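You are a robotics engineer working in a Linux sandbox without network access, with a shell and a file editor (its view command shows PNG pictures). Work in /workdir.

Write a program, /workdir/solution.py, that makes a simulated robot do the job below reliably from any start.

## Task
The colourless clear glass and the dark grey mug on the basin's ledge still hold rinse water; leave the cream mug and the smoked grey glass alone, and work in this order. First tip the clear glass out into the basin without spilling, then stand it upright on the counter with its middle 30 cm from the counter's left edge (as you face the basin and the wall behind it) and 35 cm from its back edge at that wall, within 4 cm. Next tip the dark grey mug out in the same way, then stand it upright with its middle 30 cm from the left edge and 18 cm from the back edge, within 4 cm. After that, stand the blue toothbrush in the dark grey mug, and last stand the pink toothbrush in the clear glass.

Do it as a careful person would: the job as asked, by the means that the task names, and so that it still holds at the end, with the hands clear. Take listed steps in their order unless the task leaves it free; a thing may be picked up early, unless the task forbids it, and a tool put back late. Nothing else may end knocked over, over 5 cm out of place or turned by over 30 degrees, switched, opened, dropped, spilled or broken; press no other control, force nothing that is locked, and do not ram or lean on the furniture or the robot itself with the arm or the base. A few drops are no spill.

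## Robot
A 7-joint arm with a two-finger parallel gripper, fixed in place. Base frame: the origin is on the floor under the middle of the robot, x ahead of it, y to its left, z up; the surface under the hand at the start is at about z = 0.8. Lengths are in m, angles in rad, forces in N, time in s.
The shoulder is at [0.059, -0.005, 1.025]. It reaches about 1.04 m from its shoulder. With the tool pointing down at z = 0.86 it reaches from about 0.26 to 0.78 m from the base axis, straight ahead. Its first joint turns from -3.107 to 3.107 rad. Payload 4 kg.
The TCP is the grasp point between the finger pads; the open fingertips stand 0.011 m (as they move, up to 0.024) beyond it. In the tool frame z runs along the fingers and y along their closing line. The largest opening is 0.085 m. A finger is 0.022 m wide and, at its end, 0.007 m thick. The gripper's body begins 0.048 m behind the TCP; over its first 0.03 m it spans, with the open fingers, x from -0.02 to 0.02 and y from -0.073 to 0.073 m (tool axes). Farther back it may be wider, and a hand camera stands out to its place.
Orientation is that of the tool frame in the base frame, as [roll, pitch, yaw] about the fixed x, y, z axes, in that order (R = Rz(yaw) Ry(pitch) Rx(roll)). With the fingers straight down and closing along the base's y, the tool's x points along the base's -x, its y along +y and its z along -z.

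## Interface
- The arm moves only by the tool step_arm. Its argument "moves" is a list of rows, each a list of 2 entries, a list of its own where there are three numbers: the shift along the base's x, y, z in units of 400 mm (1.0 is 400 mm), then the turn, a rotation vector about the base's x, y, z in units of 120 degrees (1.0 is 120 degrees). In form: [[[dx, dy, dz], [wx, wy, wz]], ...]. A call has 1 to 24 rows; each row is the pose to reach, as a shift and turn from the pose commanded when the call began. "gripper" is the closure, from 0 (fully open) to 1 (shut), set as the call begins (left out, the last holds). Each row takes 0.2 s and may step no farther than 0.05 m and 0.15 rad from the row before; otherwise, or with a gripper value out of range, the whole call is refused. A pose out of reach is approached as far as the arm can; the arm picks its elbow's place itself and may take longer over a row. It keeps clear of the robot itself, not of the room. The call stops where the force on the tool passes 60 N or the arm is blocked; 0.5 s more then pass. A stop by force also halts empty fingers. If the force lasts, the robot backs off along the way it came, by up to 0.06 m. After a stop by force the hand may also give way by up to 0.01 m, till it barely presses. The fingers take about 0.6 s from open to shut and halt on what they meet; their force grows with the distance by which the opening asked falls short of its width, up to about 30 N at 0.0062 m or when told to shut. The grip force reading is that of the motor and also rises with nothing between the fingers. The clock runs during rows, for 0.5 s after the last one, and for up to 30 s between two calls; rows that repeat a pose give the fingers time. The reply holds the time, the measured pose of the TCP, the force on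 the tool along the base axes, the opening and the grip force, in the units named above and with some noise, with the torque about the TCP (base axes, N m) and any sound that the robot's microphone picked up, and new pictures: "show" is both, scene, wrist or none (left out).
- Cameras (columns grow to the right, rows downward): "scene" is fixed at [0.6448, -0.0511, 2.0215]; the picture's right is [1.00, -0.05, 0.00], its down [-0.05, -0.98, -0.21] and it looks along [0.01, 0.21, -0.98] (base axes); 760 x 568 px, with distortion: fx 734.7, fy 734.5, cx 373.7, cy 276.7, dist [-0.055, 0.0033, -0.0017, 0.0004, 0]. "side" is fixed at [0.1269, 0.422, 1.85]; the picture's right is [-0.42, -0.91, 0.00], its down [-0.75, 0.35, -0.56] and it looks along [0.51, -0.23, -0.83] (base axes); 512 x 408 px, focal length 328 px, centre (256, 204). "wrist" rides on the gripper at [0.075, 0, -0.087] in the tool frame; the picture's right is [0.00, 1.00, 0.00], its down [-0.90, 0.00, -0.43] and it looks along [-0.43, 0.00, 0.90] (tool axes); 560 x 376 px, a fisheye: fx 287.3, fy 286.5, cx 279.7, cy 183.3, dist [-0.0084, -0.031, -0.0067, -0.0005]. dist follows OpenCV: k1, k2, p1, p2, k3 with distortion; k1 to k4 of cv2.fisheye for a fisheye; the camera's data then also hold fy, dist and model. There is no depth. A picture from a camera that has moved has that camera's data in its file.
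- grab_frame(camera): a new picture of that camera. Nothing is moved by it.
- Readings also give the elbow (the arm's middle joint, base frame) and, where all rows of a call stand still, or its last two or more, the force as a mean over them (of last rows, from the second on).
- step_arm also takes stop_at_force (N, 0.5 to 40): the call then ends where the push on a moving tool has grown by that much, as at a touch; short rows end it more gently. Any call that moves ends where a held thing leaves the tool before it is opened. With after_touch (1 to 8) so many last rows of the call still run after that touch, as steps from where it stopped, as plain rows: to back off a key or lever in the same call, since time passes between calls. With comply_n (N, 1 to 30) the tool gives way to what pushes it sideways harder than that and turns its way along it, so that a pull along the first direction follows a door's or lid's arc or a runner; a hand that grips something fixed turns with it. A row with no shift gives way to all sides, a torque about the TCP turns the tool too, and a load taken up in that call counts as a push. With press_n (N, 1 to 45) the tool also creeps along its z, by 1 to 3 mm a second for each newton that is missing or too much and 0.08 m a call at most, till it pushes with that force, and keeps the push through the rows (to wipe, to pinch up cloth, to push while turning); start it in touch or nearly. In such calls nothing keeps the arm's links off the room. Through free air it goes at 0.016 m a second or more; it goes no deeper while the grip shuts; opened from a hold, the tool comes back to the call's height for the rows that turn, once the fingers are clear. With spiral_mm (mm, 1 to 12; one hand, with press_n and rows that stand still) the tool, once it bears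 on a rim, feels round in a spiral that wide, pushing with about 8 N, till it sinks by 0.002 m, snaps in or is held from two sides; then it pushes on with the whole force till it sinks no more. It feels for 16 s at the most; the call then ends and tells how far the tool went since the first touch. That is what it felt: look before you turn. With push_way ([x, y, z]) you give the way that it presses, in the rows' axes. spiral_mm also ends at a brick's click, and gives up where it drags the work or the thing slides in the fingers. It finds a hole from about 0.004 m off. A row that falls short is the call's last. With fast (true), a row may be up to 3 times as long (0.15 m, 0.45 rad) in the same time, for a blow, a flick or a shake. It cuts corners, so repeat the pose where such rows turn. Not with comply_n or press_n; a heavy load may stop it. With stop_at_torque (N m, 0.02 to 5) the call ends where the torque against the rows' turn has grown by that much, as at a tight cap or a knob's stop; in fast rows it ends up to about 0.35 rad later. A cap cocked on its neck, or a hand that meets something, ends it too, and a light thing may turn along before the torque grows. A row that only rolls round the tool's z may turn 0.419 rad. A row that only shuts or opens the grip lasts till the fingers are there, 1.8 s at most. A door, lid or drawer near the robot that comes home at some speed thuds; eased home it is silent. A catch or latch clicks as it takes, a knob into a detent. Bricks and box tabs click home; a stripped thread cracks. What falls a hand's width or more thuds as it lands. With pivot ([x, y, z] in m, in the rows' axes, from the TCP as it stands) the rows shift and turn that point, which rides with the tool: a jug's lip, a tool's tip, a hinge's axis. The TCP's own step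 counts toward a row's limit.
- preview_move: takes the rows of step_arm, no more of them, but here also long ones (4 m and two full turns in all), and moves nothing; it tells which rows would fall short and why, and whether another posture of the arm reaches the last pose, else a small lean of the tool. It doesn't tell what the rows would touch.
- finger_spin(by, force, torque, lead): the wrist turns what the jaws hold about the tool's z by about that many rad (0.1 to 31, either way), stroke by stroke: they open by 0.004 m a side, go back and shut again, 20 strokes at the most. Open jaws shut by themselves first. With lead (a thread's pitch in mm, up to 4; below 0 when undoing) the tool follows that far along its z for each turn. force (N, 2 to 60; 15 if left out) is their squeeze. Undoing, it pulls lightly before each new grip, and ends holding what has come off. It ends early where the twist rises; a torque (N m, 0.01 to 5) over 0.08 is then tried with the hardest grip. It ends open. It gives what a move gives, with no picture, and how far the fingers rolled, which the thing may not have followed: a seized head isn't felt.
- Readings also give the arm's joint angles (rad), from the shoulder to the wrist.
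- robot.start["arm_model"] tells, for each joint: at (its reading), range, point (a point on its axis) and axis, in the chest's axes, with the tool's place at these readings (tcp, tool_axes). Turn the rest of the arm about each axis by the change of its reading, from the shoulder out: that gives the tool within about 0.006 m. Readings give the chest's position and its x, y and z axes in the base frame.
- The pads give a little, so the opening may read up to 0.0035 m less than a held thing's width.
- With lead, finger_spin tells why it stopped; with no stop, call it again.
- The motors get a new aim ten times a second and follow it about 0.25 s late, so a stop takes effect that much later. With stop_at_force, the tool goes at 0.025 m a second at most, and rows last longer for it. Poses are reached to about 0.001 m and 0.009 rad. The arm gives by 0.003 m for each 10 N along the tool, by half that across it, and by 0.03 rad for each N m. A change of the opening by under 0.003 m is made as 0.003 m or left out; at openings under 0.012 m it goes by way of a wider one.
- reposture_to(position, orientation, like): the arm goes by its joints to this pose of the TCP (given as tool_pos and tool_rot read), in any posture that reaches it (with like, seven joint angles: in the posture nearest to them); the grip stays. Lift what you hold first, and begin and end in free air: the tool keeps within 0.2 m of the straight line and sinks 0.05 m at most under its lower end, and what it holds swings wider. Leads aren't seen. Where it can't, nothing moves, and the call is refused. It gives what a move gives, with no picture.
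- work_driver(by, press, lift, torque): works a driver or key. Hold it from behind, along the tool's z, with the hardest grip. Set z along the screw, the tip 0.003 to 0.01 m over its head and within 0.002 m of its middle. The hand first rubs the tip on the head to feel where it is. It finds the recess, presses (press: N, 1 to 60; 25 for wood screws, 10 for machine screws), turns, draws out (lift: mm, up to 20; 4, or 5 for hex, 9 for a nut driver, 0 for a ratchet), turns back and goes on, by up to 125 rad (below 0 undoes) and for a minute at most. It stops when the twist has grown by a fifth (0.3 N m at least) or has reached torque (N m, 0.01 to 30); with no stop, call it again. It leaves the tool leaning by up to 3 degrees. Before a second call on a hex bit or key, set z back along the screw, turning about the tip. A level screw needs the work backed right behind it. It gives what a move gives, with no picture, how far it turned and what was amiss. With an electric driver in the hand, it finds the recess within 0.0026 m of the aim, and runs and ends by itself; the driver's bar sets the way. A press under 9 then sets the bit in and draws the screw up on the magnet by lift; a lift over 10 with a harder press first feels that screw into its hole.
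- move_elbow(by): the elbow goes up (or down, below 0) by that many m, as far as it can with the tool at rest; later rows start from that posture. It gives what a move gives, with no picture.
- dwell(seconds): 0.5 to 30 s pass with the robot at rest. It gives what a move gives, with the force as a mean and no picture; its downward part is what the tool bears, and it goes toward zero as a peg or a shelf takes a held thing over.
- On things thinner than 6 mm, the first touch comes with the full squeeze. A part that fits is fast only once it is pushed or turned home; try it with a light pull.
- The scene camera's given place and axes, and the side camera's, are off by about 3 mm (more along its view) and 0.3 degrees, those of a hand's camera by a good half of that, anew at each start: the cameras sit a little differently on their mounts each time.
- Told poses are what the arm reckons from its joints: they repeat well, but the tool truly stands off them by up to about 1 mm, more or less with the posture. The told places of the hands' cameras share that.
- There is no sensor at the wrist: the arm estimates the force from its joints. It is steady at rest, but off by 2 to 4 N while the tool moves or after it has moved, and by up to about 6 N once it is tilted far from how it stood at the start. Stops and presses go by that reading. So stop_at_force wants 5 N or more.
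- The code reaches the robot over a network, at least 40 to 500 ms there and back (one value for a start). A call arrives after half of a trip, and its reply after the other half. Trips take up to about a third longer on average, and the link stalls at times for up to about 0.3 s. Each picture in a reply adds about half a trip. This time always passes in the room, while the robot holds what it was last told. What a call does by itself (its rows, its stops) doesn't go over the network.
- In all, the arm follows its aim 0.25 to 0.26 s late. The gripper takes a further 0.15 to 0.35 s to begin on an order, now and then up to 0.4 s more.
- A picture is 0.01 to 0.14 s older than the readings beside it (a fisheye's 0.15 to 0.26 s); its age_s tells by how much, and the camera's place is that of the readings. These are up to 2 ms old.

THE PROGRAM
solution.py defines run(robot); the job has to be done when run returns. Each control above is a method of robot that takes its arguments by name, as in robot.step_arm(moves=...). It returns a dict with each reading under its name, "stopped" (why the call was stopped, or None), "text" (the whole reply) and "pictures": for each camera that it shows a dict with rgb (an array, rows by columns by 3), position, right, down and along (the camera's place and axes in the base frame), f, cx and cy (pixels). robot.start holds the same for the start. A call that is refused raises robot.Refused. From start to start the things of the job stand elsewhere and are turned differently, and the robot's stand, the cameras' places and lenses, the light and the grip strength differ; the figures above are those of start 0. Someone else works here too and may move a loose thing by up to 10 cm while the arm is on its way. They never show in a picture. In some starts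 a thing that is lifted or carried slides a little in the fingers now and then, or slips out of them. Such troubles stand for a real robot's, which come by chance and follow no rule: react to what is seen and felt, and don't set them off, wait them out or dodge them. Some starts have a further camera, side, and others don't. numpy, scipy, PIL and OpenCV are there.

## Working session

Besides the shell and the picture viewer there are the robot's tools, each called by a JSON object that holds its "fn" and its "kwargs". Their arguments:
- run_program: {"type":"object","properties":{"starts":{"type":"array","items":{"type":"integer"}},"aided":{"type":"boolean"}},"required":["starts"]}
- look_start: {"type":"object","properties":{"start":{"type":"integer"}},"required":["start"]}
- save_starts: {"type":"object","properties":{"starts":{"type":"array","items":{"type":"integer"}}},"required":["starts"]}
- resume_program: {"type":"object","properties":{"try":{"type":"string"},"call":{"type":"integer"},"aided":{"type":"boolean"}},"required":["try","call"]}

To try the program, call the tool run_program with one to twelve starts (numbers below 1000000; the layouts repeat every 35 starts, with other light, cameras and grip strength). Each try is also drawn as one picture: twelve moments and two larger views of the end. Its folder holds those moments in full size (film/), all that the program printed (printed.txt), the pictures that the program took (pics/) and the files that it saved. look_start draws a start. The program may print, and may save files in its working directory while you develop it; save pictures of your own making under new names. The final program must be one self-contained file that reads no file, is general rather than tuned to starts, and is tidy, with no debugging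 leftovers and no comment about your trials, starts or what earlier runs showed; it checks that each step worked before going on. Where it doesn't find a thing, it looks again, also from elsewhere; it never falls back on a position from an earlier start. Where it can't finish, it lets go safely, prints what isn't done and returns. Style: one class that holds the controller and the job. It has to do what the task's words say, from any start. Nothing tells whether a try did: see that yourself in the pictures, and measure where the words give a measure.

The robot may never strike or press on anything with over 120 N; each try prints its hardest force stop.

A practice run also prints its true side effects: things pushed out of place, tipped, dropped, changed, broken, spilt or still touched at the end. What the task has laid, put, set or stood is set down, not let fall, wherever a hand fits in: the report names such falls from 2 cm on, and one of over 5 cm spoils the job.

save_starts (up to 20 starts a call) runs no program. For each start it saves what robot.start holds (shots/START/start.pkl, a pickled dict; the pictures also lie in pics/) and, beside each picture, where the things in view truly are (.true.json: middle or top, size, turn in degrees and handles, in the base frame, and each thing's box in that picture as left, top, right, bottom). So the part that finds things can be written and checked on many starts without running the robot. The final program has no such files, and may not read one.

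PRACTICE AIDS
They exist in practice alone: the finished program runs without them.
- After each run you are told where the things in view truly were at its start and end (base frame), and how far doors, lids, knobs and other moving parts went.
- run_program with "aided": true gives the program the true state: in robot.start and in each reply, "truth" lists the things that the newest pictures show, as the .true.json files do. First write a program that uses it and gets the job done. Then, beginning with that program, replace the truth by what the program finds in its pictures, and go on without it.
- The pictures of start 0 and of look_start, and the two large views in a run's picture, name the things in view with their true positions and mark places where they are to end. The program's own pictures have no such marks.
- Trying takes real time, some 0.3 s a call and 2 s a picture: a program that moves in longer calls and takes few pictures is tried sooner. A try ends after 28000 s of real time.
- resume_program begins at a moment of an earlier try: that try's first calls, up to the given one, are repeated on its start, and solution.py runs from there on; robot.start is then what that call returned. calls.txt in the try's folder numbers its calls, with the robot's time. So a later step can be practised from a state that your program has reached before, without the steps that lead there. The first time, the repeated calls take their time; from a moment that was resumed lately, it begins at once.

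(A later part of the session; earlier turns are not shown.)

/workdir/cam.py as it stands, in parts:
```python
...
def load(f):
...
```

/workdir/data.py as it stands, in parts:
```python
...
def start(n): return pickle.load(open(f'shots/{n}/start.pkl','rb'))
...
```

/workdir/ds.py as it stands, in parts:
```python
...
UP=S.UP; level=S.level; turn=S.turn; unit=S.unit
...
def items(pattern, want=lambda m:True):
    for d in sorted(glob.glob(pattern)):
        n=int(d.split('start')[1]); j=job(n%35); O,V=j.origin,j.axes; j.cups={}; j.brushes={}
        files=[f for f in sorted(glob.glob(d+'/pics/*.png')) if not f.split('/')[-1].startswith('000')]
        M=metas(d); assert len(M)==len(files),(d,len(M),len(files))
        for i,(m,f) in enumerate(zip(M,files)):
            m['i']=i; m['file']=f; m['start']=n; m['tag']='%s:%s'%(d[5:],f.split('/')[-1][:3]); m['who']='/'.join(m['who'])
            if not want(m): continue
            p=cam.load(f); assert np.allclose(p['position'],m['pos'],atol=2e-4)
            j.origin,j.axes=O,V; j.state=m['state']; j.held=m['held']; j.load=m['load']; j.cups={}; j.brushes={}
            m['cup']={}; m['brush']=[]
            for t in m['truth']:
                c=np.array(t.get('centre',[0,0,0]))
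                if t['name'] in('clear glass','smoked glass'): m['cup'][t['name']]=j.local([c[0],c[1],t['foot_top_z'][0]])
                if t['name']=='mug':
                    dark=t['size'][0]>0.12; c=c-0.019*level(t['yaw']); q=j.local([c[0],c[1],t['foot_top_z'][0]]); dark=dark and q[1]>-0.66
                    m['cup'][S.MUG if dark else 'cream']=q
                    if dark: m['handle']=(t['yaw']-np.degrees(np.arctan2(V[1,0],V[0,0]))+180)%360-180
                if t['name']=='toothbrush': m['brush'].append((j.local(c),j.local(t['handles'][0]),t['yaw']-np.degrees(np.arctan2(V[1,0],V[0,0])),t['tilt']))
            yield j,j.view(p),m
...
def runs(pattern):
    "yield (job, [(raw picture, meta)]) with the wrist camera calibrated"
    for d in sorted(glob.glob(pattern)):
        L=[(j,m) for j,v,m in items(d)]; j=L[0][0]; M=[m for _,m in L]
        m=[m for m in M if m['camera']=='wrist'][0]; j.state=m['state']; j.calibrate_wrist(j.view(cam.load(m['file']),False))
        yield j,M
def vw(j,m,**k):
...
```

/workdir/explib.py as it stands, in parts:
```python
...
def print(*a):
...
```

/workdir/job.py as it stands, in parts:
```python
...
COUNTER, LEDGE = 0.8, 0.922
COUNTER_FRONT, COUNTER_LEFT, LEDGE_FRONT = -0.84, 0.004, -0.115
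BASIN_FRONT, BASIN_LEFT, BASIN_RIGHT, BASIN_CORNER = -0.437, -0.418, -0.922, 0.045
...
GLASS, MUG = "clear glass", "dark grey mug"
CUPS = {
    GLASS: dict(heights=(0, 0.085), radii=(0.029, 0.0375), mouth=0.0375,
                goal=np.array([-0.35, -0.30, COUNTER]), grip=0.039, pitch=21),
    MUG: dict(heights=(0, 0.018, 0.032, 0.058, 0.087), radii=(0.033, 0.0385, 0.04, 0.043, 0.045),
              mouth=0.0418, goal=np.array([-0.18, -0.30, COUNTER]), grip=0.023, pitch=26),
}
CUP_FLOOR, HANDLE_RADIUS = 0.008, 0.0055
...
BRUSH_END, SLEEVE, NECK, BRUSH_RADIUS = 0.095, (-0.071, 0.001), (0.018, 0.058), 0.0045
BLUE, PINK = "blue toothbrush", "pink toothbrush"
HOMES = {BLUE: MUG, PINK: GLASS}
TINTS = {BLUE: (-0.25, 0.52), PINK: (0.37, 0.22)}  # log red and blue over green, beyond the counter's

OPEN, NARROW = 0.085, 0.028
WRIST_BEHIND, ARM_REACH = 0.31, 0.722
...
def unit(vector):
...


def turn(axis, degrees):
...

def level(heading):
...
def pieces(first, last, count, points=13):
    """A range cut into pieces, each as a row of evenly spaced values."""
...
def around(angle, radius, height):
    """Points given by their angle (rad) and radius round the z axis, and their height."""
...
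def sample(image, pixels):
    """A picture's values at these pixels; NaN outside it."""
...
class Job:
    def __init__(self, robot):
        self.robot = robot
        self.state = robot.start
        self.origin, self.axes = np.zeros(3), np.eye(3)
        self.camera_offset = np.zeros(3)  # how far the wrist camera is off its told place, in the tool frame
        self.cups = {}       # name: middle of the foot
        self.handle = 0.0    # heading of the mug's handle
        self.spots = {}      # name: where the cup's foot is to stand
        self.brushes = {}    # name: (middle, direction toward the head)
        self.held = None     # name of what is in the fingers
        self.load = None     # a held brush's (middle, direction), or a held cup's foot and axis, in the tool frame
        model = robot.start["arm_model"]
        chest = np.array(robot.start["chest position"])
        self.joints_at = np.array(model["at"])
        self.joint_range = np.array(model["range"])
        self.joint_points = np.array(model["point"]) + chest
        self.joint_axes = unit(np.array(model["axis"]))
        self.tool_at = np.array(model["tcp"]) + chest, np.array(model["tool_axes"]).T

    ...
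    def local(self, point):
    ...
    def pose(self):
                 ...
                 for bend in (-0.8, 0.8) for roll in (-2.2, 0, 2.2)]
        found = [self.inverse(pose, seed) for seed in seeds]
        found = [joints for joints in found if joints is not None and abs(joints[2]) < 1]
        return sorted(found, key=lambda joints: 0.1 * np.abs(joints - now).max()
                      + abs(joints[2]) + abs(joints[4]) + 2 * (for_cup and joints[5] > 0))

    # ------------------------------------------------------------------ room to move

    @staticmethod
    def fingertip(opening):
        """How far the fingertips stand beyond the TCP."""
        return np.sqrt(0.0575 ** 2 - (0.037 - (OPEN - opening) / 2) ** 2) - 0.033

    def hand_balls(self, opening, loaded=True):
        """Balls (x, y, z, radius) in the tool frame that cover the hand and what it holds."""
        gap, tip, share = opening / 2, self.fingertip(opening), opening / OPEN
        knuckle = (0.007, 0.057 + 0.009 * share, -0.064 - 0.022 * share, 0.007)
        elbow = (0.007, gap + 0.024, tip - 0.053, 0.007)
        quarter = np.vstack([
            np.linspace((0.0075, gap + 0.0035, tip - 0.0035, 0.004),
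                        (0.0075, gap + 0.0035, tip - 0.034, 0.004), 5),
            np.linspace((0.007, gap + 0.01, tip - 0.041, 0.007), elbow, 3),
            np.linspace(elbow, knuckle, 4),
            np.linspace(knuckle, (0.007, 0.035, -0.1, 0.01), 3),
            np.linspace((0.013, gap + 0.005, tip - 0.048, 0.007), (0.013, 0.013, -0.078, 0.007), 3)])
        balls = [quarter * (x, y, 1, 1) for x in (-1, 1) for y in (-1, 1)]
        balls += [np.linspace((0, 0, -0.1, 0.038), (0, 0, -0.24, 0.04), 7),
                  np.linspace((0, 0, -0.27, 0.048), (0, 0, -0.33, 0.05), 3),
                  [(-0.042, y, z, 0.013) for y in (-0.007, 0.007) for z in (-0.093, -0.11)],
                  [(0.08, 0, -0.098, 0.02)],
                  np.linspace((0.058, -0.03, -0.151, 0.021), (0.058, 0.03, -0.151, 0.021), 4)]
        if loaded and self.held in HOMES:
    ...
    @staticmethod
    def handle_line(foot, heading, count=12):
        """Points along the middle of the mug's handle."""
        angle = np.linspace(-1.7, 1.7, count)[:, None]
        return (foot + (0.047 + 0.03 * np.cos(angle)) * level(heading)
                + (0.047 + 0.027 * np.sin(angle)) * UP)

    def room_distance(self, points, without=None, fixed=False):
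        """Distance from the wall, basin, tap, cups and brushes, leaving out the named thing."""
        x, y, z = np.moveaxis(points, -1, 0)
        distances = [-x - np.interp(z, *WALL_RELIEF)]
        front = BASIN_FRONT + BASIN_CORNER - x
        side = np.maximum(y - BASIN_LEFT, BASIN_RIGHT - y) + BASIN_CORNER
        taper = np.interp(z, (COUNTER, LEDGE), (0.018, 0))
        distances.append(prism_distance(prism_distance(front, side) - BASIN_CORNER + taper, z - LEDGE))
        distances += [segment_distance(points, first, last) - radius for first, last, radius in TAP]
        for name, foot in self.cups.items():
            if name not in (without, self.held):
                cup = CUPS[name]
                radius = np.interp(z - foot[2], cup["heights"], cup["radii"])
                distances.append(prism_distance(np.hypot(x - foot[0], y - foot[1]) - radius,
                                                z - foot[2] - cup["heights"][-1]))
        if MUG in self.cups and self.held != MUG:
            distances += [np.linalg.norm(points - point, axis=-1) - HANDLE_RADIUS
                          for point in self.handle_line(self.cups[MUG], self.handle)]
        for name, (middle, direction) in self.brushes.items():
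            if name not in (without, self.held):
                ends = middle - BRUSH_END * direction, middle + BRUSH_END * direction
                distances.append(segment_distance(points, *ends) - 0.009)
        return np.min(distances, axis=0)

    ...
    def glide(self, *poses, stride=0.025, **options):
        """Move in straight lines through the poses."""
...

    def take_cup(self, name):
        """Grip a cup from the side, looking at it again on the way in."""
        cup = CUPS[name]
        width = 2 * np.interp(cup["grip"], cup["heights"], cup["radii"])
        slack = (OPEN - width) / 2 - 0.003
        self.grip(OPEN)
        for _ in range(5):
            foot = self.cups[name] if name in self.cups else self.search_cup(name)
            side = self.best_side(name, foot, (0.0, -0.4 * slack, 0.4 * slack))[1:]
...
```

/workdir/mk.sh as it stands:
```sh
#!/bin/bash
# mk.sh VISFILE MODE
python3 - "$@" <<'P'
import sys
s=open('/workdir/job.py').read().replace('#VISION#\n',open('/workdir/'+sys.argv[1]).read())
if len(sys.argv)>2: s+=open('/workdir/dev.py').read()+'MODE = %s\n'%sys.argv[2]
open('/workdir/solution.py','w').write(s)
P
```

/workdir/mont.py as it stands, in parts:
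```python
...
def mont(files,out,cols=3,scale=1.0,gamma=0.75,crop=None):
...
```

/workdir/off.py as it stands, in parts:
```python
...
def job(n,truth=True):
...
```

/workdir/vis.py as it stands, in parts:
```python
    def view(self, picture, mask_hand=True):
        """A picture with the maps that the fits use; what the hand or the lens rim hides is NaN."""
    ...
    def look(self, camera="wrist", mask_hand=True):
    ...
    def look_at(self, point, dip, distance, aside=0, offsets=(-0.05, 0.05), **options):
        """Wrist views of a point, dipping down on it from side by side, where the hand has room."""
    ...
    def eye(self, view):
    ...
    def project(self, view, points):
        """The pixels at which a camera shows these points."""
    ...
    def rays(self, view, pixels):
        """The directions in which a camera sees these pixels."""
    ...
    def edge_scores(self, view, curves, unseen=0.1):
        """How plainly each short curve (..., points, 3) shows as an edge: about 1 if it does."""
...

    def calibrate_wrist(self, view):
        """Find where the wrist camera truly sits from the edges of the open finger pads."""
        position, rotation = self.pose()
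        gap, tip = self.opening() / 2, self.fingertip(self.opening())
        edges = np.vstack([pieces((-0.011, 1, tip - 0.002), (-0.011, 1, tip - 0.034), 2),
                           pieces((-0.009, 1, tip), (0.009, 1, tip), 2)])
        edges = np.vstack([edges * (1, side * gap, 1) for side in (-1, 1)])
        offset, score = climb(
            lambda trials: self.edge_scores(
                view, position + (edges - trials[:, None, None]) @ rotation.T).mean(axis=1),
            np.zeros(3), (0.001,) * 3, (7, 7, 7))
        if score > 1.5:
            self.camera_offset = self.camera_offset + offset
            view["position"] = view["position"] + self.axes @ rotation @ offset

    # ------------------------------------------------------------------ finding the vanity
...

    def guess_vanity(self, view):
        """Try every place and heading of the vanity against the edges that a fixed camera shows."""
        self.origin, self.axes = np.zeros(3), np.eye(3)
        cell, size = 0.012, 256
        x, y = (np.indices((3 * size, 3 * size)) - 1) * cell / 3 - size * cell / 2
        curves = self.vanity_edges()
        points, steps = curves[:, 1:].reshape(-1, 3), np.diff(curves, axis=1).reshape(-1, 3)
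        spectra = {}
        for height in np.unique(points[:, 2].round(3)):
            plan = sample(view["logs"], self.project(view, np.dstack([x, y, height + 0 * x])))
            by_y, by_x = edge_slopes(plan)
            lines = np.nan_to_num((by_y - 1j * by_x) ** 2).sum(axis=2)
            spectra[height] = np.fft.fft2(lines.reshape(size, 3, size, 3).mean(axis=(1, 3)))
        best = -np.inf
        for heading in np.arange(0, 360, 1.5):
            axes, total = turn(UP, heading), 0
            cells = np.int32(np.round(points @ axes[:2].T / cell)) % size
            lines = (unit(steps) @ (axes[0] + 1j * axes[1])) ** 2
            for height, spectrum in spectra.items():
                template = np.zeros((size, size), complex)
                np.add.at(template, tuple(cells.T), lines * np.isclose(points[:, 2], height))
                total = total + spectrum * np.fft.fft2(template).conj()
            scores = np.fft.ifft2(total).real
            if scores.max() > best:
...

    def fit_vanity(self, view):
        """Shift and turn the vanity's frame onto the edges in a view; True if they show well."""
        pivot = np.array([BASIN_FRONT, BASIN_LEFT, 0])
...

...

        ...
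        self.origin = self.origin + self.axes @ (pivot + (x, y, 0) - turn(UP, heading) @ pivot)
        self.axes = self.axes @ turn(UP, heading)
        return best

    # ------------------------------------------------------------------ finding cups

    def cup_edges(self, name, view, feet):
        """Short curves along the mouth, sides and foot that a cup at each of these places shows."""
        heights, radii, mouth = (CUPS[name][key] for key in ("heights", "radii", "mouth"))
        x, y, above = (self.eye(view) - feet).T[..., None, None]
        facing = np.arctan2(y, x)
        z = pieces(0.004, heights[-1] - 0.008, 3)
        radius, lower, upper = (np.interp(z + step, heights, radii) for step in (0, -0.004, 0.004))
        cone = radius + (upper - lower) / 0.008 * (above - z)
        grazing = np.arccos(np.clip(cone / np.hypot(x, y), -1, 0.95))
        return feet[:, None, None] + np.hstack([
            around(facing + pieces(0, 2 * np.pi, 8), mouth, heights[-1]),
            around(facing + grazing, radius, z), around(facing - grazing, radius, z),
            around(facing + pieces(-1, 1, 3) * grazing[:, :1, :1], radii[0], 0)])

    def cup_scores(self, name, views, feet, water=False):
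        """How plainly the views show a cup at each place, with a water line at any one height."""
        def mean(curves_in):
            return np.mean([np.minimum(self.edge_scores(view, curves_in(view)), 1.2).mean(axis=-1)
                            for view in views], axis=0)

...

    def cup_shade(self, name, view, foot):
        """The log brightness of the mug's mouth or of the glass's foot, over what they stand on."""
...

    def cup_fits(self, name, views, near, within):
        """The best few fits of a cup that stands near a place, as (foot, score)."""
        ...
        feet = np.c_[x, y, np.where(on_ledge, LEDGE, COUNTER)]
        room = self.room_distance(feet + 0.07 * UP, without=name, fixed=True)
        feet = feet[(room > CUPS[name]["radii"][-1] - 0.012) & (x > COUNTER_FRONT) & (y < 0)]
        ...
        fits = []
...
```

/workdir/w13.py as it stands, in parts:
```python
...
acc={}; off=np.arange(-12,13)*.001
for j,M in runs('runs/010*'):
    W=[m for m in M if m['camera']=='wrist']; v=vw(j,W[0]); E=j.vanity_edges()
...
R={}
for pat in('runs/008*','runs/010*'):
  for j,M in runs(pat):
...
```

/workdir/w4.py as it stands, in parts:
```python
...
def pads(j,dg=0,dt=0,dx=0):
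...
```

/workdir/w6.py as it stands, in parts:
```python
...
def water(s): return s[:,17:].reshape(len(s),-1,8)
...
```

```bash
cd /workdir && cat > w14.py <<'E'
from ds import *
def colour(j,v,foot,h):
    a=np.linspace(0,2*np.pi,40)
    spot,floor=(S.sample(v['logs'],j.project(v,foot+p)).reshape(-1,3) for p in(S.around(a,np.array([[.008],[.018]]),h),S.around(a,np.array([[.045],[.055]]),0)))
    floor=floor[np.isfinite(floor[:,0])]
    if len(floor)<20: return [np.nan]*2
    floor=floor[floor[:,1]>=np.median(floor[:,1])]
    c=np.nanmedian(spot,0)-np.median(floor,0); return c[1],c[2]-c[0]
R={}
for pat in('runs/008*','runs/010*'):
  for j,M in runs(pat):
    for m in M:
        if m['camera']!='wrist' or 'measure' in m['who'] or 'recheck' in m['who']: continue
        v=vw(j,m); C=dict(m['cup'])
        if pat[-2]=='0' and m['i']<2: C['smoked glass']=np.array([-.046,-.845,.922])
        for k,p in C.items():
            d=np.linalg.norm(p-j.eye(v))
            if d>.45 or np.isnan(j.edge_scores(v,j.cup_edges(S.GLASS,v,p[None]),unseen=np.nan)).mean()>.15: continue
            if k in('cream','smoked glass') and not(pat[-2]=='0' and m['i']<2): continue
            g=np.mgrid[-.02:.021:.004,-.02:.021:.004,0:1].reshape(3,-1).T+p if k in('cream','smoked glass') else p[None]
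            s=j.cup_scores(S.GLASS,[v],g)
            for q in g[np.argsort(-s)[:5]]: R.setdefault((k,p[2]>.9),[]).append((*colour(j,v,q,.015),*colour(j,v,q,.087)))
np.set_printoptions(precision=2)
for k,a in R.items(): a=np.array(a); print(k,len(a),*['%s %s'%(n,np.nanpercentile(a[:,i],[0,10,50,90,100])) for i,n in enumerate(('G','B-R','mouthG'))])
E
python3 w14.py 2>&1 | grep -v Warn
```

```text
('clear glass', np.True_) 50 G [-0.3  -0.26 -0.2  -0.13 -0.11] B-R [0.04 0.07 0.13 0.21 0.23] mouthG [-1.08 -0.82 -0.45 -0.36 -0.35]
('dark grey mug', np.True_) 64 G [-0.85 -0.81 -0.68 -0.59 -0.38] B-R [-0.05 -0.01  0.02  0.09  0.16] mouthG [-2.22 -2.09 -1.96 -1.78 -1.53]
('clear glass', np.False_) 15 G [-0.22 -0.16 -0.13 -0.09 -0.08] B-R [-0.05  0.02  0.05  0.08  0.09] mouthG [-0.09 -0.06 -0.03  0.02  0.02]
('dark grey mug', np.False_) 15 G [-1.29 -1.16 -0.76 -0.53 -0.4 ] B-R [-0.19 -0.09 -0.01  0.07  0.4 ] mouthG [-1.97 -1.85 -1.47 -0.98 -0.65]
('cream', np.True_) 60 G [-2.02 -1.46 -0.07 -0.04 -0.02] B-R [-0.05 -0.    0.01  0.04  0.25] mouthG [-0.32 -0.27 -0.22 -0.08  0.44]
('smoked glass', np.True_) 50 G [-0.68 -0.66 -0.65 -0.63 -0.62] B-R [-0.03 -0.01  0.01  0.03  0.04] mouthG [-0.84 -0.81 -0.77 -0.73 -0.7 ]
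```

```bash
cd /workdir && cat > w15.py <<'E'
from ds import *
import mont
def handle_scores(j,view,foot,hid):
    H=np.arange(-180,180,6); cup=S.CUPS[S.MUG]
    a=S.pieces(-1.45,1.45,5)
    line=foot+S.around(np.radians(H)[:,None,None],0.047+0.03*np.cos(a),0.047+0.027*np.sin(a))
    sight=unit(j.eye(view)-line); n=unit(np.cross(np.gradient(line,axis=2),sight))
    tot=0
    for s in(1,-1):
        e=line+s*0.0055*n
        x,y,z=np.moveaxis(e[:,:,6]-foot+np.linspace(0.005,0.13,26)[:,None,None,None]*sight[:,:,6],-1,0)
        hidden=((np.hypot(x,y)<np.interp(z,cup['heights'],cup['radii'])+.001)&(z<0.088)).any(0)
        tot=tot+np.where(hidden,hid,np.minimum(j.edge_scores(view,e,unseen=hid),1.2)).mean(1)/2
    return H,tot
ims=[]
for pat in('runs/010*','runs/008*'):
 for j,M in runs(pat):
    W=[m for m in M if m['camera']=='wrist' and S.MUG in m['cup'] and (m['i'] in(1,2,3) if pat[-2]=='0' else 'take_cup' in m['who'])]
    V=[vw(j,m) for m in W]; foot=j.cup_fits(S.MUG,V[-1:],W[0]['cup'][S.MUG],0.02)[0][0]
    T=[handle_scores(j,v,foot,.3) for v in V]; H=T[0][0]; t=np.mean([x[1] for x in T],0); k=np.abs(H-W[0]['handle']).argmin()
    far=np.abs((H-W[0]['handle']+180)%360-180)>40
    print(W[0]['tag'],'true %d s %.2f'%(W[0]['handle'],t[k]),'best %d %.2f'%(H[t.argmax()],t.max()),'far %d %.2f'%(H[far][t[far].argmax()],t[far].max()),'each',[(int(H[x[1].argmax()]),round(float(x[1].max()),2)) for x in T])
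    if W[0]['start'] in(16,) and pat[-2]=='0':
        for v in V: ims.append(cam.view(v,j.origin+j.axes@(foot+.04*UP),.1,400))
mont.mont(ims,'v/a.png',3,1,1)
E
python3 w15.py 2>&1 | grep -v Warn
```

```text
010_start10:013 true -40 s 0.30 best -54 0.30 far 6 0.27 each [(-54, 0.3), (-78, 0.33)]
010_start13:010 true -40 s 0.30 best -36 0.31 far 6 0.27 each [(-36, 0.37), (-42, 0.31), (-60, 0.3)]
010_start14:010 true -40 s 0.27 best -12 0.29 far 6 0.28 each [(-6, 0.3), (-60, 0.34), (-78, 0.4)]
010_start15:011 true -40 s 0.30 best -54 0.31 far 6 0.29 each [(-54, 0.34), (-48, 0.3)]
010_start16:012 true -95 s 0.34 best -96 0.34 far -12 0.29 each [(-60, 0.34), (-96, 0.51), (-96, 0.36)]
010_start18:010 true -40 s 0.24 best -72 0.30 far 12 0.28 each [(-120, 0.34), (-72, 0.41), (-138, 0.4)]
010_start2:010 true -40 s 0.27 best -60 0.32 far 6 0.28 each [(-48, 0.3), (-60, 0.38), (-78, 0.41)]
010_start21:010 true -40 s 0.26 best -18 0.29 far 12 0.29 each [(-78, 0.37), (-42, 0.31), (-60, 0.3)]
010_start30:010 true -40 s 0.28 best -12 0.30 far 6 0.27 each [(-12, 0.3), (-72, 0.4), (-84, 0.32)]
010_start5:010 true -40 s 0.29 best -12 0.30 far 6 0.27 each [(-120, 0.33), (-72, 0.34), (-84, 0.33)]
010_start7:010 true -40 s 0.28 best -18 0.29 far 12 0.27 each [(-12, 0.3), (-72, 0.31), (-138, 0.33)]
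010_start9:010 true -40 s 0.23 best -18 0.29 far 12 0.28 each [(66, 0.31), (-60, 0.3), (-78, 0.32)]
008_start10:025 true -40 s 0.30 best -78 0.33 far -84 0.32 each [(-102, 0.42), (-6, 0.32), (-78, 0.42), (-84, 0.51)]
008_start12:011 true -40 s 0.30 best -84 0.30 far -84 0.30 each [(66, 0.41), (66, 0.31), (-84, 0.3), (6, 0.31)]
008_start16:010 true -95 s 0.32 best -96 0.32 far -6 0.30 each [(-96, 0.34), (126, 0.32), (-102, 0.4), (-84, 0.3)]
008_start17:011 true -40 s 0.30 best -84 0.33 far -84 0.33 each [(-84, 0.42), (132, 0.41), (-90, 0.35), (-96, 0.38)]
008_start25:011 true -40 s 0.30 best -18 0.34 far -96 0.30 each [(-12, 0.35), (-18, 0.46), (-84, 0.3), (-96, 0.39)]
008_start28:012 true -33 s 0.30 best -84 0.32 far -84 0.32 each [(-96, 0.35), (0, 0.34), (-84, 0.37), (-96, 0.39)]
008_start6:010 true -40 s 0.30 best -18 0.33 far -84 0.31 each [(-18, 0.33), (-18, 0.39), (-84, 0.33), (-96, 0.39)]
008_start8:010 true -40 s 0.30 best -84 0.33 far -84 0.33 each [(-108, 0.36), (-96, 0.42), (-84, 0.37), (-96, 0.43)]
```

View /workdir/v/a.png

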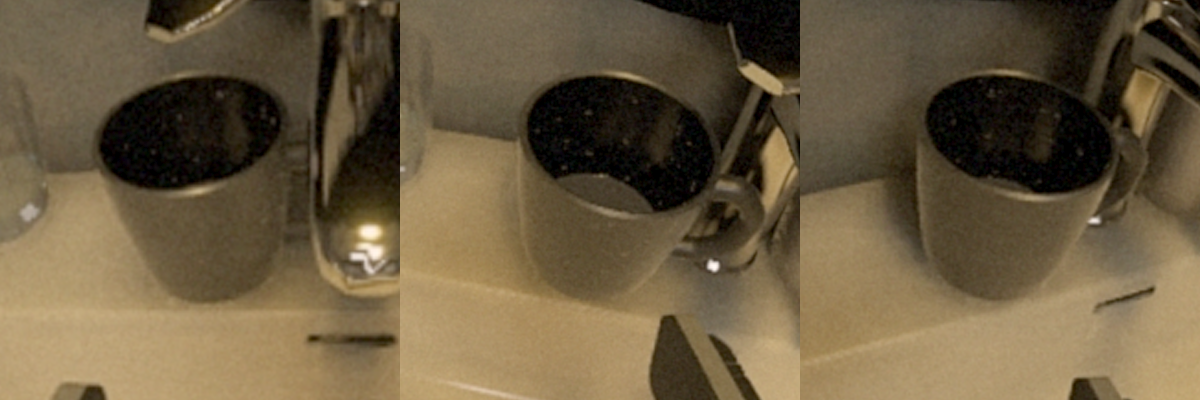

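```bash
cd /workdir && cat > w16.py <<'E'
from ds import *
import sys
LOOSE,WR,TIGHT=map(float,sys.argv[1:4])
def ref(v):
    L=v['logs']; return np.median(L[L[...,1]>np.nanpercentile(L[...,1],60)],axis=0)
def ends(j,name,v,white):
    red,green,blue=np.moveaxis(v['logs']-white,-1,0); tint=np.array(S.TINTS[name])
    off=np.hypot(WR*(red-green-tint[0]),blue-green-tint[1])/np.hypot(WR*tint[0],tint[1])
    off[~(green>(-1.4 if name==S.BLUE else -0.85))]=9
    n,lab=cv2.connectedComponents(np.uint8(off<LOOSE))
    core=np.bincount(lab[off<TIGHT],minlength=n); core[0]=0; o=np.argsort(-core)
    if core[o[0]]<8: return None,0,0
    px=np.argwhere(lab==o[0])[:,::-1]; c=px.mean(0); ax=np.linalg.svd(px-c,full_matrices=False)[2]; t=(px-c)@ax[0]
    return c+np.outer(t.mean()+np.array([-1,1])*0+np.percentile(t,[1,99]),ax[0]),core[o[0]],core[o[1]] if n>2 else 0
R={}
def go(j,v,white,B,tag,kind):
    for name,(c,h,yaw,tilt) in zip(S.HOMES,B):
        e,c1,c2=ends(j,name,v,white)
        if tilt>=3: R.setdefault((kind+' cup',name),[]).append((np.nan,np.nan,np.nan,c1,c2,tag)); continue
        d=level(yaw); P=c*(1,1,0)+.807*UP+np.outer(S.SLEEVE,d)
        vis=np.isfinite(S.sample(v['logs'],j.project(v,np.linspace(P[0]-.004*d,P[1]+.004*d,12))[None])).all()
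        if not vis: continue
        if e is None: R.setdefault((kind,name),[]).append((np.nan,np.nan,np.nan,0,0,tag)); continue
        r=j.rays(v,e); Q=j.eye(v)+r*((.807-j.eye(v)[2])/r[:,2:]); Q=Q[np.argsort(Q@d)]
        R.setdefault((kind,name),[]).append((*((Q-P)@d*1000),np.abs((Q-P)@np.cross(UP,d)).max()*1000,c1,c2,tag))
for n in range(40):
    j=job(n); v=j.view(start(n)['pictures']['scene']); go(j,v,ref(v),[(m,None,np.degrees(np.arctan2(d[1],d[0])),0) for m,d in j.brushes.values()],n,'scene')
for pat in('runs/008*','runs/010*'):
  for j,M in runs(pat):
    white=ref(vw(j,M[0]))
    if len(sys.argv)>4 and M[0]['start']<9: print(M[0]['tag'],np.array([ref(vw(j,m))-white for m in M[::3] if m['camera']=='wrist']).round(2).tolist())
    for m in M:
        if m['camera']=='wrist' and len(m['brush'])==2 and not m['held'] and ('brush' in m['who'] or m['i']==0 or m is M[-1]): go(j,vw(j,m),white,m['brush'],m['tag'],'wrist')
np.set_printoptions(precision=1)
for k,a in R.items():
    x=np.array([r[:5] for r in a],float); bad=[(r[5],np.round(r[:5]).tolist()) for r in a if 'cup' not in k[0] and not(max(abs(r[0]),abs(r[1]),r[2])<(16 if k[0]=='scene' else 7))]
    print(k,len(a),*['%s %s'%(n,np.nanpercentile(x[:,i],[5,50,95])) for i,n in enumerate(('butt','head','lat','core','2nd'))],'\n    bad',bad)
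E
python3 w16.py 0.5 1.5 0.3 v 2>&1 | grep -v -e Warn -e 'return ' | cut -c1-900
```

```text
008_start6:004 [[0.0, 0.0, 0.0], [-0.12999999523162842, -0.12999999523162842, -0.11999999731779099], [-0.15000000596046448, -0.1599999964237213, -0.17000000178813934], [-0.0, -0.0, -0.019999999552965164], [-0.019999999552965164, -0.019999999552965164, -0.009999999776482582], [-0.07000000029802322, -0.05999999865889549, -0.03999999910593033], [-0.5899999737739563, -0.5699999928474426, -0.4300000071525574], [-0.029999999329447746, -0.019999999552965164, 0.009999999776482582], [-0.20000000298023224, -0.20000000298023224, -0.1899999976158142], [-0.029999999329447746, -0.029999999329447746, -0.019999999552965164]]
008_start8:004 [[0.0, 0.0, 0.0], [-0.15000000596046448, -0.17000000178813934, -0.18000000715255737], [-0.2199999988079071, -0.2199999988079071, -0.25], [-0.029999999329447746, -0.019999999552965164, 0.009999999776482582], [-0.3700000047683716, -0.3700000047683716, -0.36000001430511475], [0.009999999776482582, 0.009999999776482582, -0.009999999776482582], [-0.33000001311302185, -0.33000001311302185, -0.3100000023841858], [0.029999999329447746, 0.029999999329447746, 0.019999999552965164]]
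010_start2:006 [[0.0, 0.0, 0.0], [-0.09000000357627869, -0.10000000149011612, -0.11999999731779099]]
010_start5:006 [[0.0, 0.0, 0.0], [-0.11999999731779099, -0.11999999731779099, -0.12999999523162842]]
010_start7:006 [[0.0, 0.0, 0.0], [-0.05999999865889549, -0.07000000029802322, -0.07999999821186066]]
('scene', 'blue toothbrush') 40 butt [-3.6  3.4 47.4] head [-9.8 -2.7 53.1] lat [ 0.3  3.5 30.8] core [ 80.8 194.  320.2] 2nd [  0.    0.  125.1] 
    bad [(1, [512.0, 655.0, 153.0, 276.0, 125.0]), (4, [359.0, 461.0, 199.0, 305.0, 172.0]), (14, [-1.0, -6.0, 17.0, 258.0, 0.0]), (17, [nan, nan, nan, 0.0, 0.0])]
('scene', 'pink toothbrush') 40 butt [-3.6  3.4  8.7] head [-10.3  -2.3   3.6] lat [0.9 3.8 8.4] core [125.7 227.  317.2] 2nd [0. 0. 0.] 
    bad [(14, [19.0, 13.0, 6.0, 317.0, 0.0]), (16, [-10.0, -17.0, 7.0, 119.0, 0.0])]
('wrist', 'blue toothbrush') 64 butt [0.2 2.6 5.5] head [-4.5 -2.5 -0.6] lat [0.2 0.8 2.1] core [ 199.7  345.  1171.5] 2nd [0. 0. 0.] 
    bad [('008_start17:005', [0.0, -2.0, 8.0, 99.0, 0.0]), ('008_start17:077', [13.0, -2.0, 5.0, 369.0, 2.0]), ('008_start17:079', [47.0, -1.0, 2.0, 107.0, 0.0]), ('008_start17:084', [13.0, -2.0, 6.0, 209.0, 0.0])]
('wrist', 'pink toothbrush') 45 butt [0.7 2.8 4.3] head [-3.7 -2.  -1.2] lat [0.1 0.6 1.8] core [ 289.8  624.  1152. ] 2nd [0. 0. 0.] 
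    bad []
('wrist cup', 'blue toothbrush') 56 butt [nan nan nan] head [nan nan nan] lat [nan nan nan] core [  0.  114.  525.8] 2nd [0.  0.  0.2] 
    bad []
('wrist cup', 'pink toothbrush') 29 butt [nan nan nan] head [nan nan nan] lat [nan nan nan] core [  0. 784. 963.] 2nd [0. 0. 0.] 
    bad []
```

```bash
cd /workdir && python3 - <<'E'
s=open('vis.py').read()
def rep(a,b):
    global s
    assert s.count(a)==1,(s.count(a),a); s=s.replace(a,b)
a=s.index('    @staticmethod\n    def vanity_edges'); b=s.index('    def guess_vanity')
s=s[:a]+'''    @staticmethod
    def vanity_edges():
        """Short curves along the counter's edges and the crest of the basin's rim."""
        front, crest = BASIN_FRONT + BASIN_CORNER, BASIN_CORNER - 0.004
        left, right = BASIN_LEFT - BASIN_CORNER, BASIN_RIGHT + BASIN_CORNER
        return np.vstack([
            pieces((0, COUNTER_LEFT, COUNTER), (COUNTER_FRONT, COUNTER_LEFT, COUNTER), 10),
            pieces((COUNTER_FRONT, 0, COUNTER), (COUNTER_FRONT, right, COUNTER), 8),
            pieces((0.005, 0, COUNTER), (0.005, BASIN_LEFT, COUNTER), 6),
            pieces((0, left + crest, LEDGE), (front, left + crest, LEDGE), 6),
            pieces((0, right - crest, LEDGE), (front, right - crest, LEDGE), 6),
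            pieces((front - crest, left, LEDGE), (front - crest, right, LEDGE), 6),
            (front, left, 0) + around(pieces(np.pi / 2, np.pi, 1), crest, LEDGE),
            (front, right, 0) + around(pieces(-np.pi, -np.pi / 2, 1), crest, LEDGE)])

'''+s[b:]
rep("for height in np.unique(points[:, 2].round(3)):","for height in (COUNTER, LEDGE):")
rep('''        self.axes = self.axes @ turn(UP, heading)
        return best
''','''        self.axes = self.axes @ turn(UP, heading)
        return best > 0.7

    def locate_vanity(self):
        """Find the vanity from a fixed camera, then exactly from the wrist; returns that view."""
        cameras = [camera for camera in ("scene", "side") if camera in self.robot.start["pictures"]]
        for swerve in (0, 30, -60):
            position, rotation = self.pose()
            base, spin = self.local(np.zeros(3)), turn(UP, swerve)
            self.glide((base + spin @ (position - base), spin @ rotation))
            for camera in cameras:
                view = self.look(camera)
                self.guess_vanity(view)
                if not self.fit_vanity(view):
                    continue
                for dip, aside in ((55, 0), (60, -20), (60, 20)):
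                    for view in self.look_at(SURVEY_SPOT, dip, 0.43, aside, offsets=(0,)):
                        self.calibrate_wrist()
                        view = self.look()
                        if self.fit_vanity(view):
                            return view
                raise RuntimeError("the wrist camera does not show the vanity")
        raise RuntimeError("the vanity is not to be seen")
''')
rep('''    def calibrate_wrist(self, view):
        """Find where the wrist camera truly sits from the edges of the open finger pads."""
        position''','''    def calibrate_wrist(self):
        """Find where the wrist camera truly sits from the edges of the open finger pads."""
        view = self.look(mask_hand=False)
        position''')
rep('''            view["position"] = view["position"] + self.axes @ rotation @ offset
''','')
a=s.index('    def cup_shade'); b=s.index('    def cup_fits')
s=s[:a]+'''    def has_colour_of(self, name, views, foot):
        """Tell the dark mug by its black mouth, and the clear glass by its light and its water."""
        angles = np.linspace(0, 2 * np.pi, 40)
        height = CUPS[MUG]["heights"][-1] if name == MUG else 0.015
        inside, floor = (
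            np.vstack([sample(view["logs"], self.project(view, foot + points)) for view in views])
            for points in (around(angles, np.array([[0.008], [0.018], [0.025]]), height),
                           around(angles, np.array([[0.045], [0.055]]), 0)))
        inside, floor = (logs[np.isfinite(logs[..., 0])] for logs in (inside, floor))
        if min(len(inside), len(floor)) < 20:
            return False
        white = np.percentile(floor, 75, axis=0)
        if name == MUG:
            return np.percentile(inside[:, 1], 20) - white[1] < -1.1
        red, green, blue = np.median(inside, axis=0) - white
        return green > -0.45 and (foot[2] < LEDGE or blue - red > 0.03)

'''+s[b:]
rep("without=name, fixed=True)","without=name, brushes=False)")
s+='''
    def see_cup(self, name, views, near, within=0.12):
        """Where the views show a cup near a place, or None; a faint fit counts just where expected."""
        for foot, score in self.cup_fits(name, views, near, within) if views else ():
            expected = np.linalg.norm(foot - self.cups.get(name, np.inf)) < 0.006
            if score > CUPS[name]["plain"] * (0.7 if expected else 1) and self.has_colour_of(name, views, foot):
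                self.cups[name] = foot
                return foot
        return None

    def see_handle(self, views):
        """Note where the mug's handle points, if it shows plainly."""
        headings = np.arange(-180, 180, 6)
        lines = np.array([self.handle_line(self.cups[MUG], heading, pieces(-1.45, 1.45, 5))
                          for heading in headings])
        scores = []
        for view, side in itertools.product(views, (-1, 1)):
            across = unit(np.cross(np.gradient(lines, axis=2), lines - self.eye(view)))
            scores.append(self.edge_scores(view, lines + side * HANDLE_RADIUS * across))
        scores = np.minimum(scores, 1.2).mean(axis=(0, 2))
        if scores.max() > 0.5:
            self.handle = headings[scores.argmax()]

    def find_cup(self, name):
        """Look for a cup where it was last seen, then along the ledge and over the counter."""
        places = [self.cups.pop(name)] if name in self.cups else []
        for (dip, aside), place in itertools.product(((52, 0), (45, -25)), places + CUP_PLACES):
            views = self.look_at(place + 0.03 * UP, dip, 0.29, aside, offsets=(-0.04, 0.04))
            if name == GLASS:  # the mug's strong edges must not pass for the glass
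                self.see_cup(MUG, views, place, 0.15)
            if self.see_cup(name, views, place, 0.15) is not None:
                if name == MUG:
                    self.see_handle(views)
                return self.cups[name]
        raise RuntimeError(f"the {name} is not to be seen")

    # ------------------------------------------------------------------ finding brushes

    def sleeve_rays(self, name, view):
        """The directions in which a view shows the ends of a brush's coloured sleeve, or None."""
        red, green, blue = np.moveaxis(view["logs"] - self.counter_colour, -1, 0)
        tint = np.array(TINTS[name]) * (1.5, 1)
        off = np.hypot(1.5 * (red - green) - tint[0], blue - green - tint[1]) / np.linalg.norm(tint)
        off[~(green > DARKEST[name])] = np.inf
        count, labels = cv2.connectedComponents(np.uint8(off < 0.5))
        true_pixels = np.bincount(labels[off < 0.3], minlength=count)
        if true_pixels.max() < 12:
            return None
        pixels = np.argwhere(labels == true_pixels.argmax())[:, ::-1]
        middle = pixels.mean(axis=0)
        axis = np.linalg.svd(pixels - middle, full_matrices=False)[2][0]
        return self.rays(view, middle + np.outer(np.percentile((pixels - middle) @ axis, (1, 99)), axis))

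    def sleeve_ends(self, name, views):
        """Both ends of a brush's sleeve from two views, the lower end first, or None."""
        rays = [self.sleeve_rays(name, view) for view in views]
        if len(rays) < 2 or rays[0] is None or rays[1] is None:
            return None
        eyes = [self.eye(view) for view in views]
        if np.diff(rays[0], axis=0)[0] @ np.diff(rays[1], axis=0)[0] < 0:
            rays[1] = rays[1][::-1]
        flat = [eye + ray * (COUNTER + 0.007 - eye[2]) / ray[:, 2:] for eye, ray in zip(eyes, rays)]
        if np.linalg.norm(flat[0] - flat[1], axis=1).max() < 0.004:
            return np.mean(flat, axis=0) * (1, 1, 0) + (COUNTER + BRUSH_RADIUS) * UP
        ends = []
        for first, second in zip(*rays):
            lengths = np.linalg.lstsq(np.c_[first, -second], eyes[1] - eyes[0], rcond=None)[0]
            points = eyes + lengths[:, None] * (first, second)
            if np.linalg.norm(points[0] - points[1]) > 0.012:
                return None
            ends.append(points.mean(axis=0))
        return np.array(sorted(ends, key=lambda end: end[2]))

    def brush_score(self, views, middle, direction):
        """How plainly the views show the neck and head of a brush that lies like this."""
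        along = pieces(0.008, 0.09, 4)[..., None]
        line, half = middle + along * direction, np.interp(along, (0, 0.02, 0.06, 0.072), (0.006, 0.004, 0.004, 0.0065))
        scores = []
        for view in views:
            across = unit(np.cross(direction, line - self.eye(view)))
            shifts = np.linspace(-0.003, 0.003, 7)[:, None, None, None]
            sides = [self.edge_scores(view, line + (shifts + side * half) * across) for side in (-1, 1)]
            scores.append(np.minimum(sides, 1.2).mean(axis=0).max(axis=0).mean())
        return np.mean(scores)
'''
open('vis.py','w').write(s)
s=open('job.py').read()
rep("def room_distance(self, points, without=None, fixed=False):","def room_distance(self, points, without=None, brushes=True):")
rep("            if name not in (without, self.held):\n                ends","            if brushes and name not in (without, self.held):\n                ends")
rep('''    def handle_line(foot, heading, count=12):
        """Points along the middle of the mug's handle."""
        angle = np.linspace(-1.7, 1.7, count)[:, None]
        return (foot + (0.047 + 0.03 * np.cos(angle)) * level(heading)
                + (0.047 + 0.027 * np.sin(angle)) * UP)
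''','''    def handle_line(foot, heading, angles):
        """Points along the middle of the mug's handle, by their angle (rad) round its loop."""
        radius, height = 0.047 + 0.03 * np.cos(angles), 0.047 + 0.027 * np.sin(angles)
        return foot + around(np.radians(heading), radius, height)
''')
rep("if MUG in self.cups and self.held != MUG:","if MUG in self.cups and self.held != MUG and self.handle is not None:")
rep("self.handle_line(self.cups[MUG], self.handle)]","self.handle_line(self.cups[MUG], self.handle, np.linspace(-1.7, 1.7, 12))]")
rep("self.handle = 0.0    # heading of the mug's handle","self.counter_colour = None        # log red, green and blue in the wrist camera\n        self.handle = None   # heading of the mug's handle, if known")
rep("mouth=0.0375,","mouth=0.0375, plain=0.43,")
rep("mouth=0.0418,","mouth=0.0418, plain=0.75,")
rep("beyond the counter's\n","beyond the counter's\nDARKEST = {BLUE: -1.5, PINK: -0.9}\n")
rep("OPEN, NARROW =","""# Where to look.
SURVEY_SPOT = np.array([-0.28, -0.38, 0.86])
CUP_PLACES = [np.array(place) for place in (
    (-0.07, -0.53, LEDGE), (-0.07, -0.81, LEDGE), (-0.27, -0.27, COUNTER), (-0.52, -0.27, COUNTER))]
BRUSH_PLACES = [np.array((x, y, COUNTER)) for x, y in (
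    (-0.53, -0.33), (-0.27, -0.25), (-0.55, -0.62), (-0.62, -0.15), (-0.28, -0.65))]

OPEN, NARROW =""")
open('job.py','w').write(s)
s=open('ds.py').read()
rep("j.calibrate_wrist(j.view(cam.load(m['file']),False))","j.look=lambda **k:j.view(cam.load(m['file']),False); j.calibrate_wrist()\n        L=j.view(cam.load(m['file']))['logs']; j.counter_colour=np.median(L[L[...,1]>np.nanpercentile(L[...,1],60)],axis=0)")
open('ds.py','w').write(s)
E
./mk.sh vis.py; cat > w17.py <<'E'
from ds import *
for j,M in runs('runs/008*'):
    I=[i for i,m in enumerate(M) if 'measure' in m['who']]
    for i in I[::2]:
        V=[vw(j,m) for m in M[i:i+2]]; B=M[i+1]['brush']; o=M[i]['tag']
        for name in S.HOMES:
            e=j.sleeve_ends(name,V)
            if e is None: o+=' | %s none'%name[0]; continue
            c,h,yaw,tilt=min(B,key=lambda b:np.linalg.norm(b[1]-e.mean(0)))
            d=unit(e[1]-e[0]); s=[j.brush_score(V,e[k]+0.0015*dd,dd) for k,dd in((1,d),(0,-d))]
            if d@(c-h)<0: s=s[::-1]
            o+=' | %s t%d L%.0f z%s off%.0f s %.2f/%.2f'%(name[0],tilt,1000*np.linalg.norm(e[1]-e[0]),((e[:,2]-.8)*1000).round().astype(int),1000*np.linalg.norm(e.mean(0)-h),*s)
        print(o)
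    for m in M:
        if m['held'] in S.HOMES:
            v=vw(j,m,mask_hand=False); r=j.sleeve_rays(m['held'],v); p,R=j.pose(); mid,d=m['load']; mid,d=p+R@mid,R@d
            if r is None: print('    held none',m['tag']); continue
            a=[np.linalg.lstsq(np.c_[d,-x],j.eye(v)-mid,rcond=None)[0][0] for x in r]
            c=min(m['brush'],key=lambda b:np.linalg.norm(b[0]-p))[0]
            print('    held',m['held'][0],'ends',np.sort(np.round(np.array(a)*1000)),'true slide %.0f'%((c-mid)@d*1000))
E
python3 w17.py 2>&1 | grep -v -e Warn -e 'return '
```

```text
008_start12:073 | b t0 L66 z[4 4] off3 s 0.98/0.29 | p t0 L67 z[4 4] off4 s 0.94/0.27
008_start12:105 | b t49 L52 z[36 75] off9 s 1.07/0.13 | p none
008_start12:111 | b none | p t0 L68 z[4 4] off3 s 1.05/0.36
008_start12:138 | b none | p t56 L69 z[28 83] off1 s 1.04/0.10
    held b ends [-63.  -2.] true slide 1
    held b ends [-63.  -2.] true slide 1
    held p ends [-76. -12.] true slide -0
    held p ends [-76. -21.] true slide -0
008_start16:074 | b t0 L67 z[4 4] off3 s 0.90/0.34 | p t0 L67 z[4 4] off4 s 0.91/0.37
008_start16:104 | b t50 L58 z[34 80] off8 s 1.11/0.19 | p none
008_start16:110 | b none | p t0 L68 z[4 4] off4 s 0.83/0.37
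008_start16:137 | b none | p t54 L70 z[29 85] off2 s 1.07/0.10
    held b ends [-77.  -5.] true slide 0
    held b ends [-76.  -4.] true slide 1
    held p ends [-75. -16.] true slide 1
    held p ends [-76. -21.] true slide 0
008_start17:077 | b none | p none
008_start17:096 | b t0 L66 z[4 4] off4 s 1.00/0.41 | p none
008_start17:101 | b t0 L68 z[4 4] off3 s 0.88/0.21 | p none
008_start17:129 | b none | p none
008_start17:134 | b none | p t0 L68 z[4 4] off3 s 1.00/0.20
008_start17:161 | b t58 L43 z[ 84 127] off70 s 0.25/0.10 | p t55 L64 z[40 88] off8 s 1.07/0.23
    held b ends [-76.  -6.] true slide -0
    held b ends [-77.  -7.] true slide -1
    held p ends [-77. -12.] true slide 0
    held p ends [-77. -24.] true slide -0
008_start25:071 | b t0 L67 z[4 4] off2 s 0.99/0.44 | p t0 L73 z[18 90] off61 s 0.54/0.22
008_start25:101 | b t0 L67 z[7 9] off7 s 0.89/0.20 | p t11 L63 z[ 7 10] off8 s 0.90/0.20
008_start25:129 | b t50 L46 z[48 81] off16 s 1.04/0.16 | p none
008_start25:135 | b none | p none
008_start25:161 | b t50 L41 z[42 79] off13 s 0.10/0.11 | p t54 L68 z[31 85] off2 s 1.03/0.16
    held b ends [-523. -134.] true slide 4
    held b ends [-74. -10.] true slide -0
    held b ends [-74.  -4.] true slide 0
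    held p ends [-63. -19.] true slide -1
    held none 008_start25:153
008_start28:077 | b t0 L67 z[4 4] off3 s 1.06/0.25 | p t0 L68 z[4 4] off4 s 0.97/0.33
008_start28:105 | b t50 L50 z[43 80] off12 s 1.15/0.14 | p none
008_start28:111 | b none | p t0 L68 z[4 4] off3 s 0.95/0.08
008_start28:140 | b t50 L42 z[50 78] off15 s 0.10/0.10 | p t54 L71 z[26 84] off1 s 1.09/0.12
    held b ends [-79.  -6.] true slide -0
    held b ends [-78.  -5.] true slide -0
    held p ends [-77. -22.] true slide -1
    held p ends [-76. -23.] true slide -0
008_start6:072 | b t0 L66 z[4 4] off4 s 1.04/0.34 | p none
008_start6:094 | b t0 L67 z[4 4] off4 s 1.06/0.17 | p t0 L67 z[4 4] off4 s 0.98/0.40
008_start6:111 | b none | p none
008_start6:116 | b t0 L68 z[4 4] off4 s 0.96/0.14 | p t0 L66 z[4 4] off5 s 0.89/0.23
008_start6:143 | b none | p none
008_start6:148 | b none | p t0 L67 z[4 4] off4 s 1.02/0.22
008_start6:175 | b t60 L43 z[ 87 130] off73 s 0.32/0.08 | p t54 L63 z[39 86] off7 s 1.10/0.21
    held b ends [-74. -12.] true slide -0
    held b ends [-75.  -5.] true slide -1
    held p ends [-76. -24.] true slide -1
    held p ends [-76. -22.] true slide 0
008_start8:076 | b t0 L66 z[4 4] off3 s 0.94/0.29 | p t0 L68 z[4 4] off2 s 1.01/0.46
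008_start8:106 | b t58 L52 z[40 81] off11 s 0.92/0.16 | p none
008_start8:109 | b none | p none
008_start8:139 | b none | p t54 L70 z[28 85] off1 s 1.07/0.21
    held b ends [-74. -18.] true slide 1
    held b ends [-75.  -6.] true slide 0
    held p ends [-75. -25.] true slide 0
    held p ends [-78. -36.] true slide -0
```

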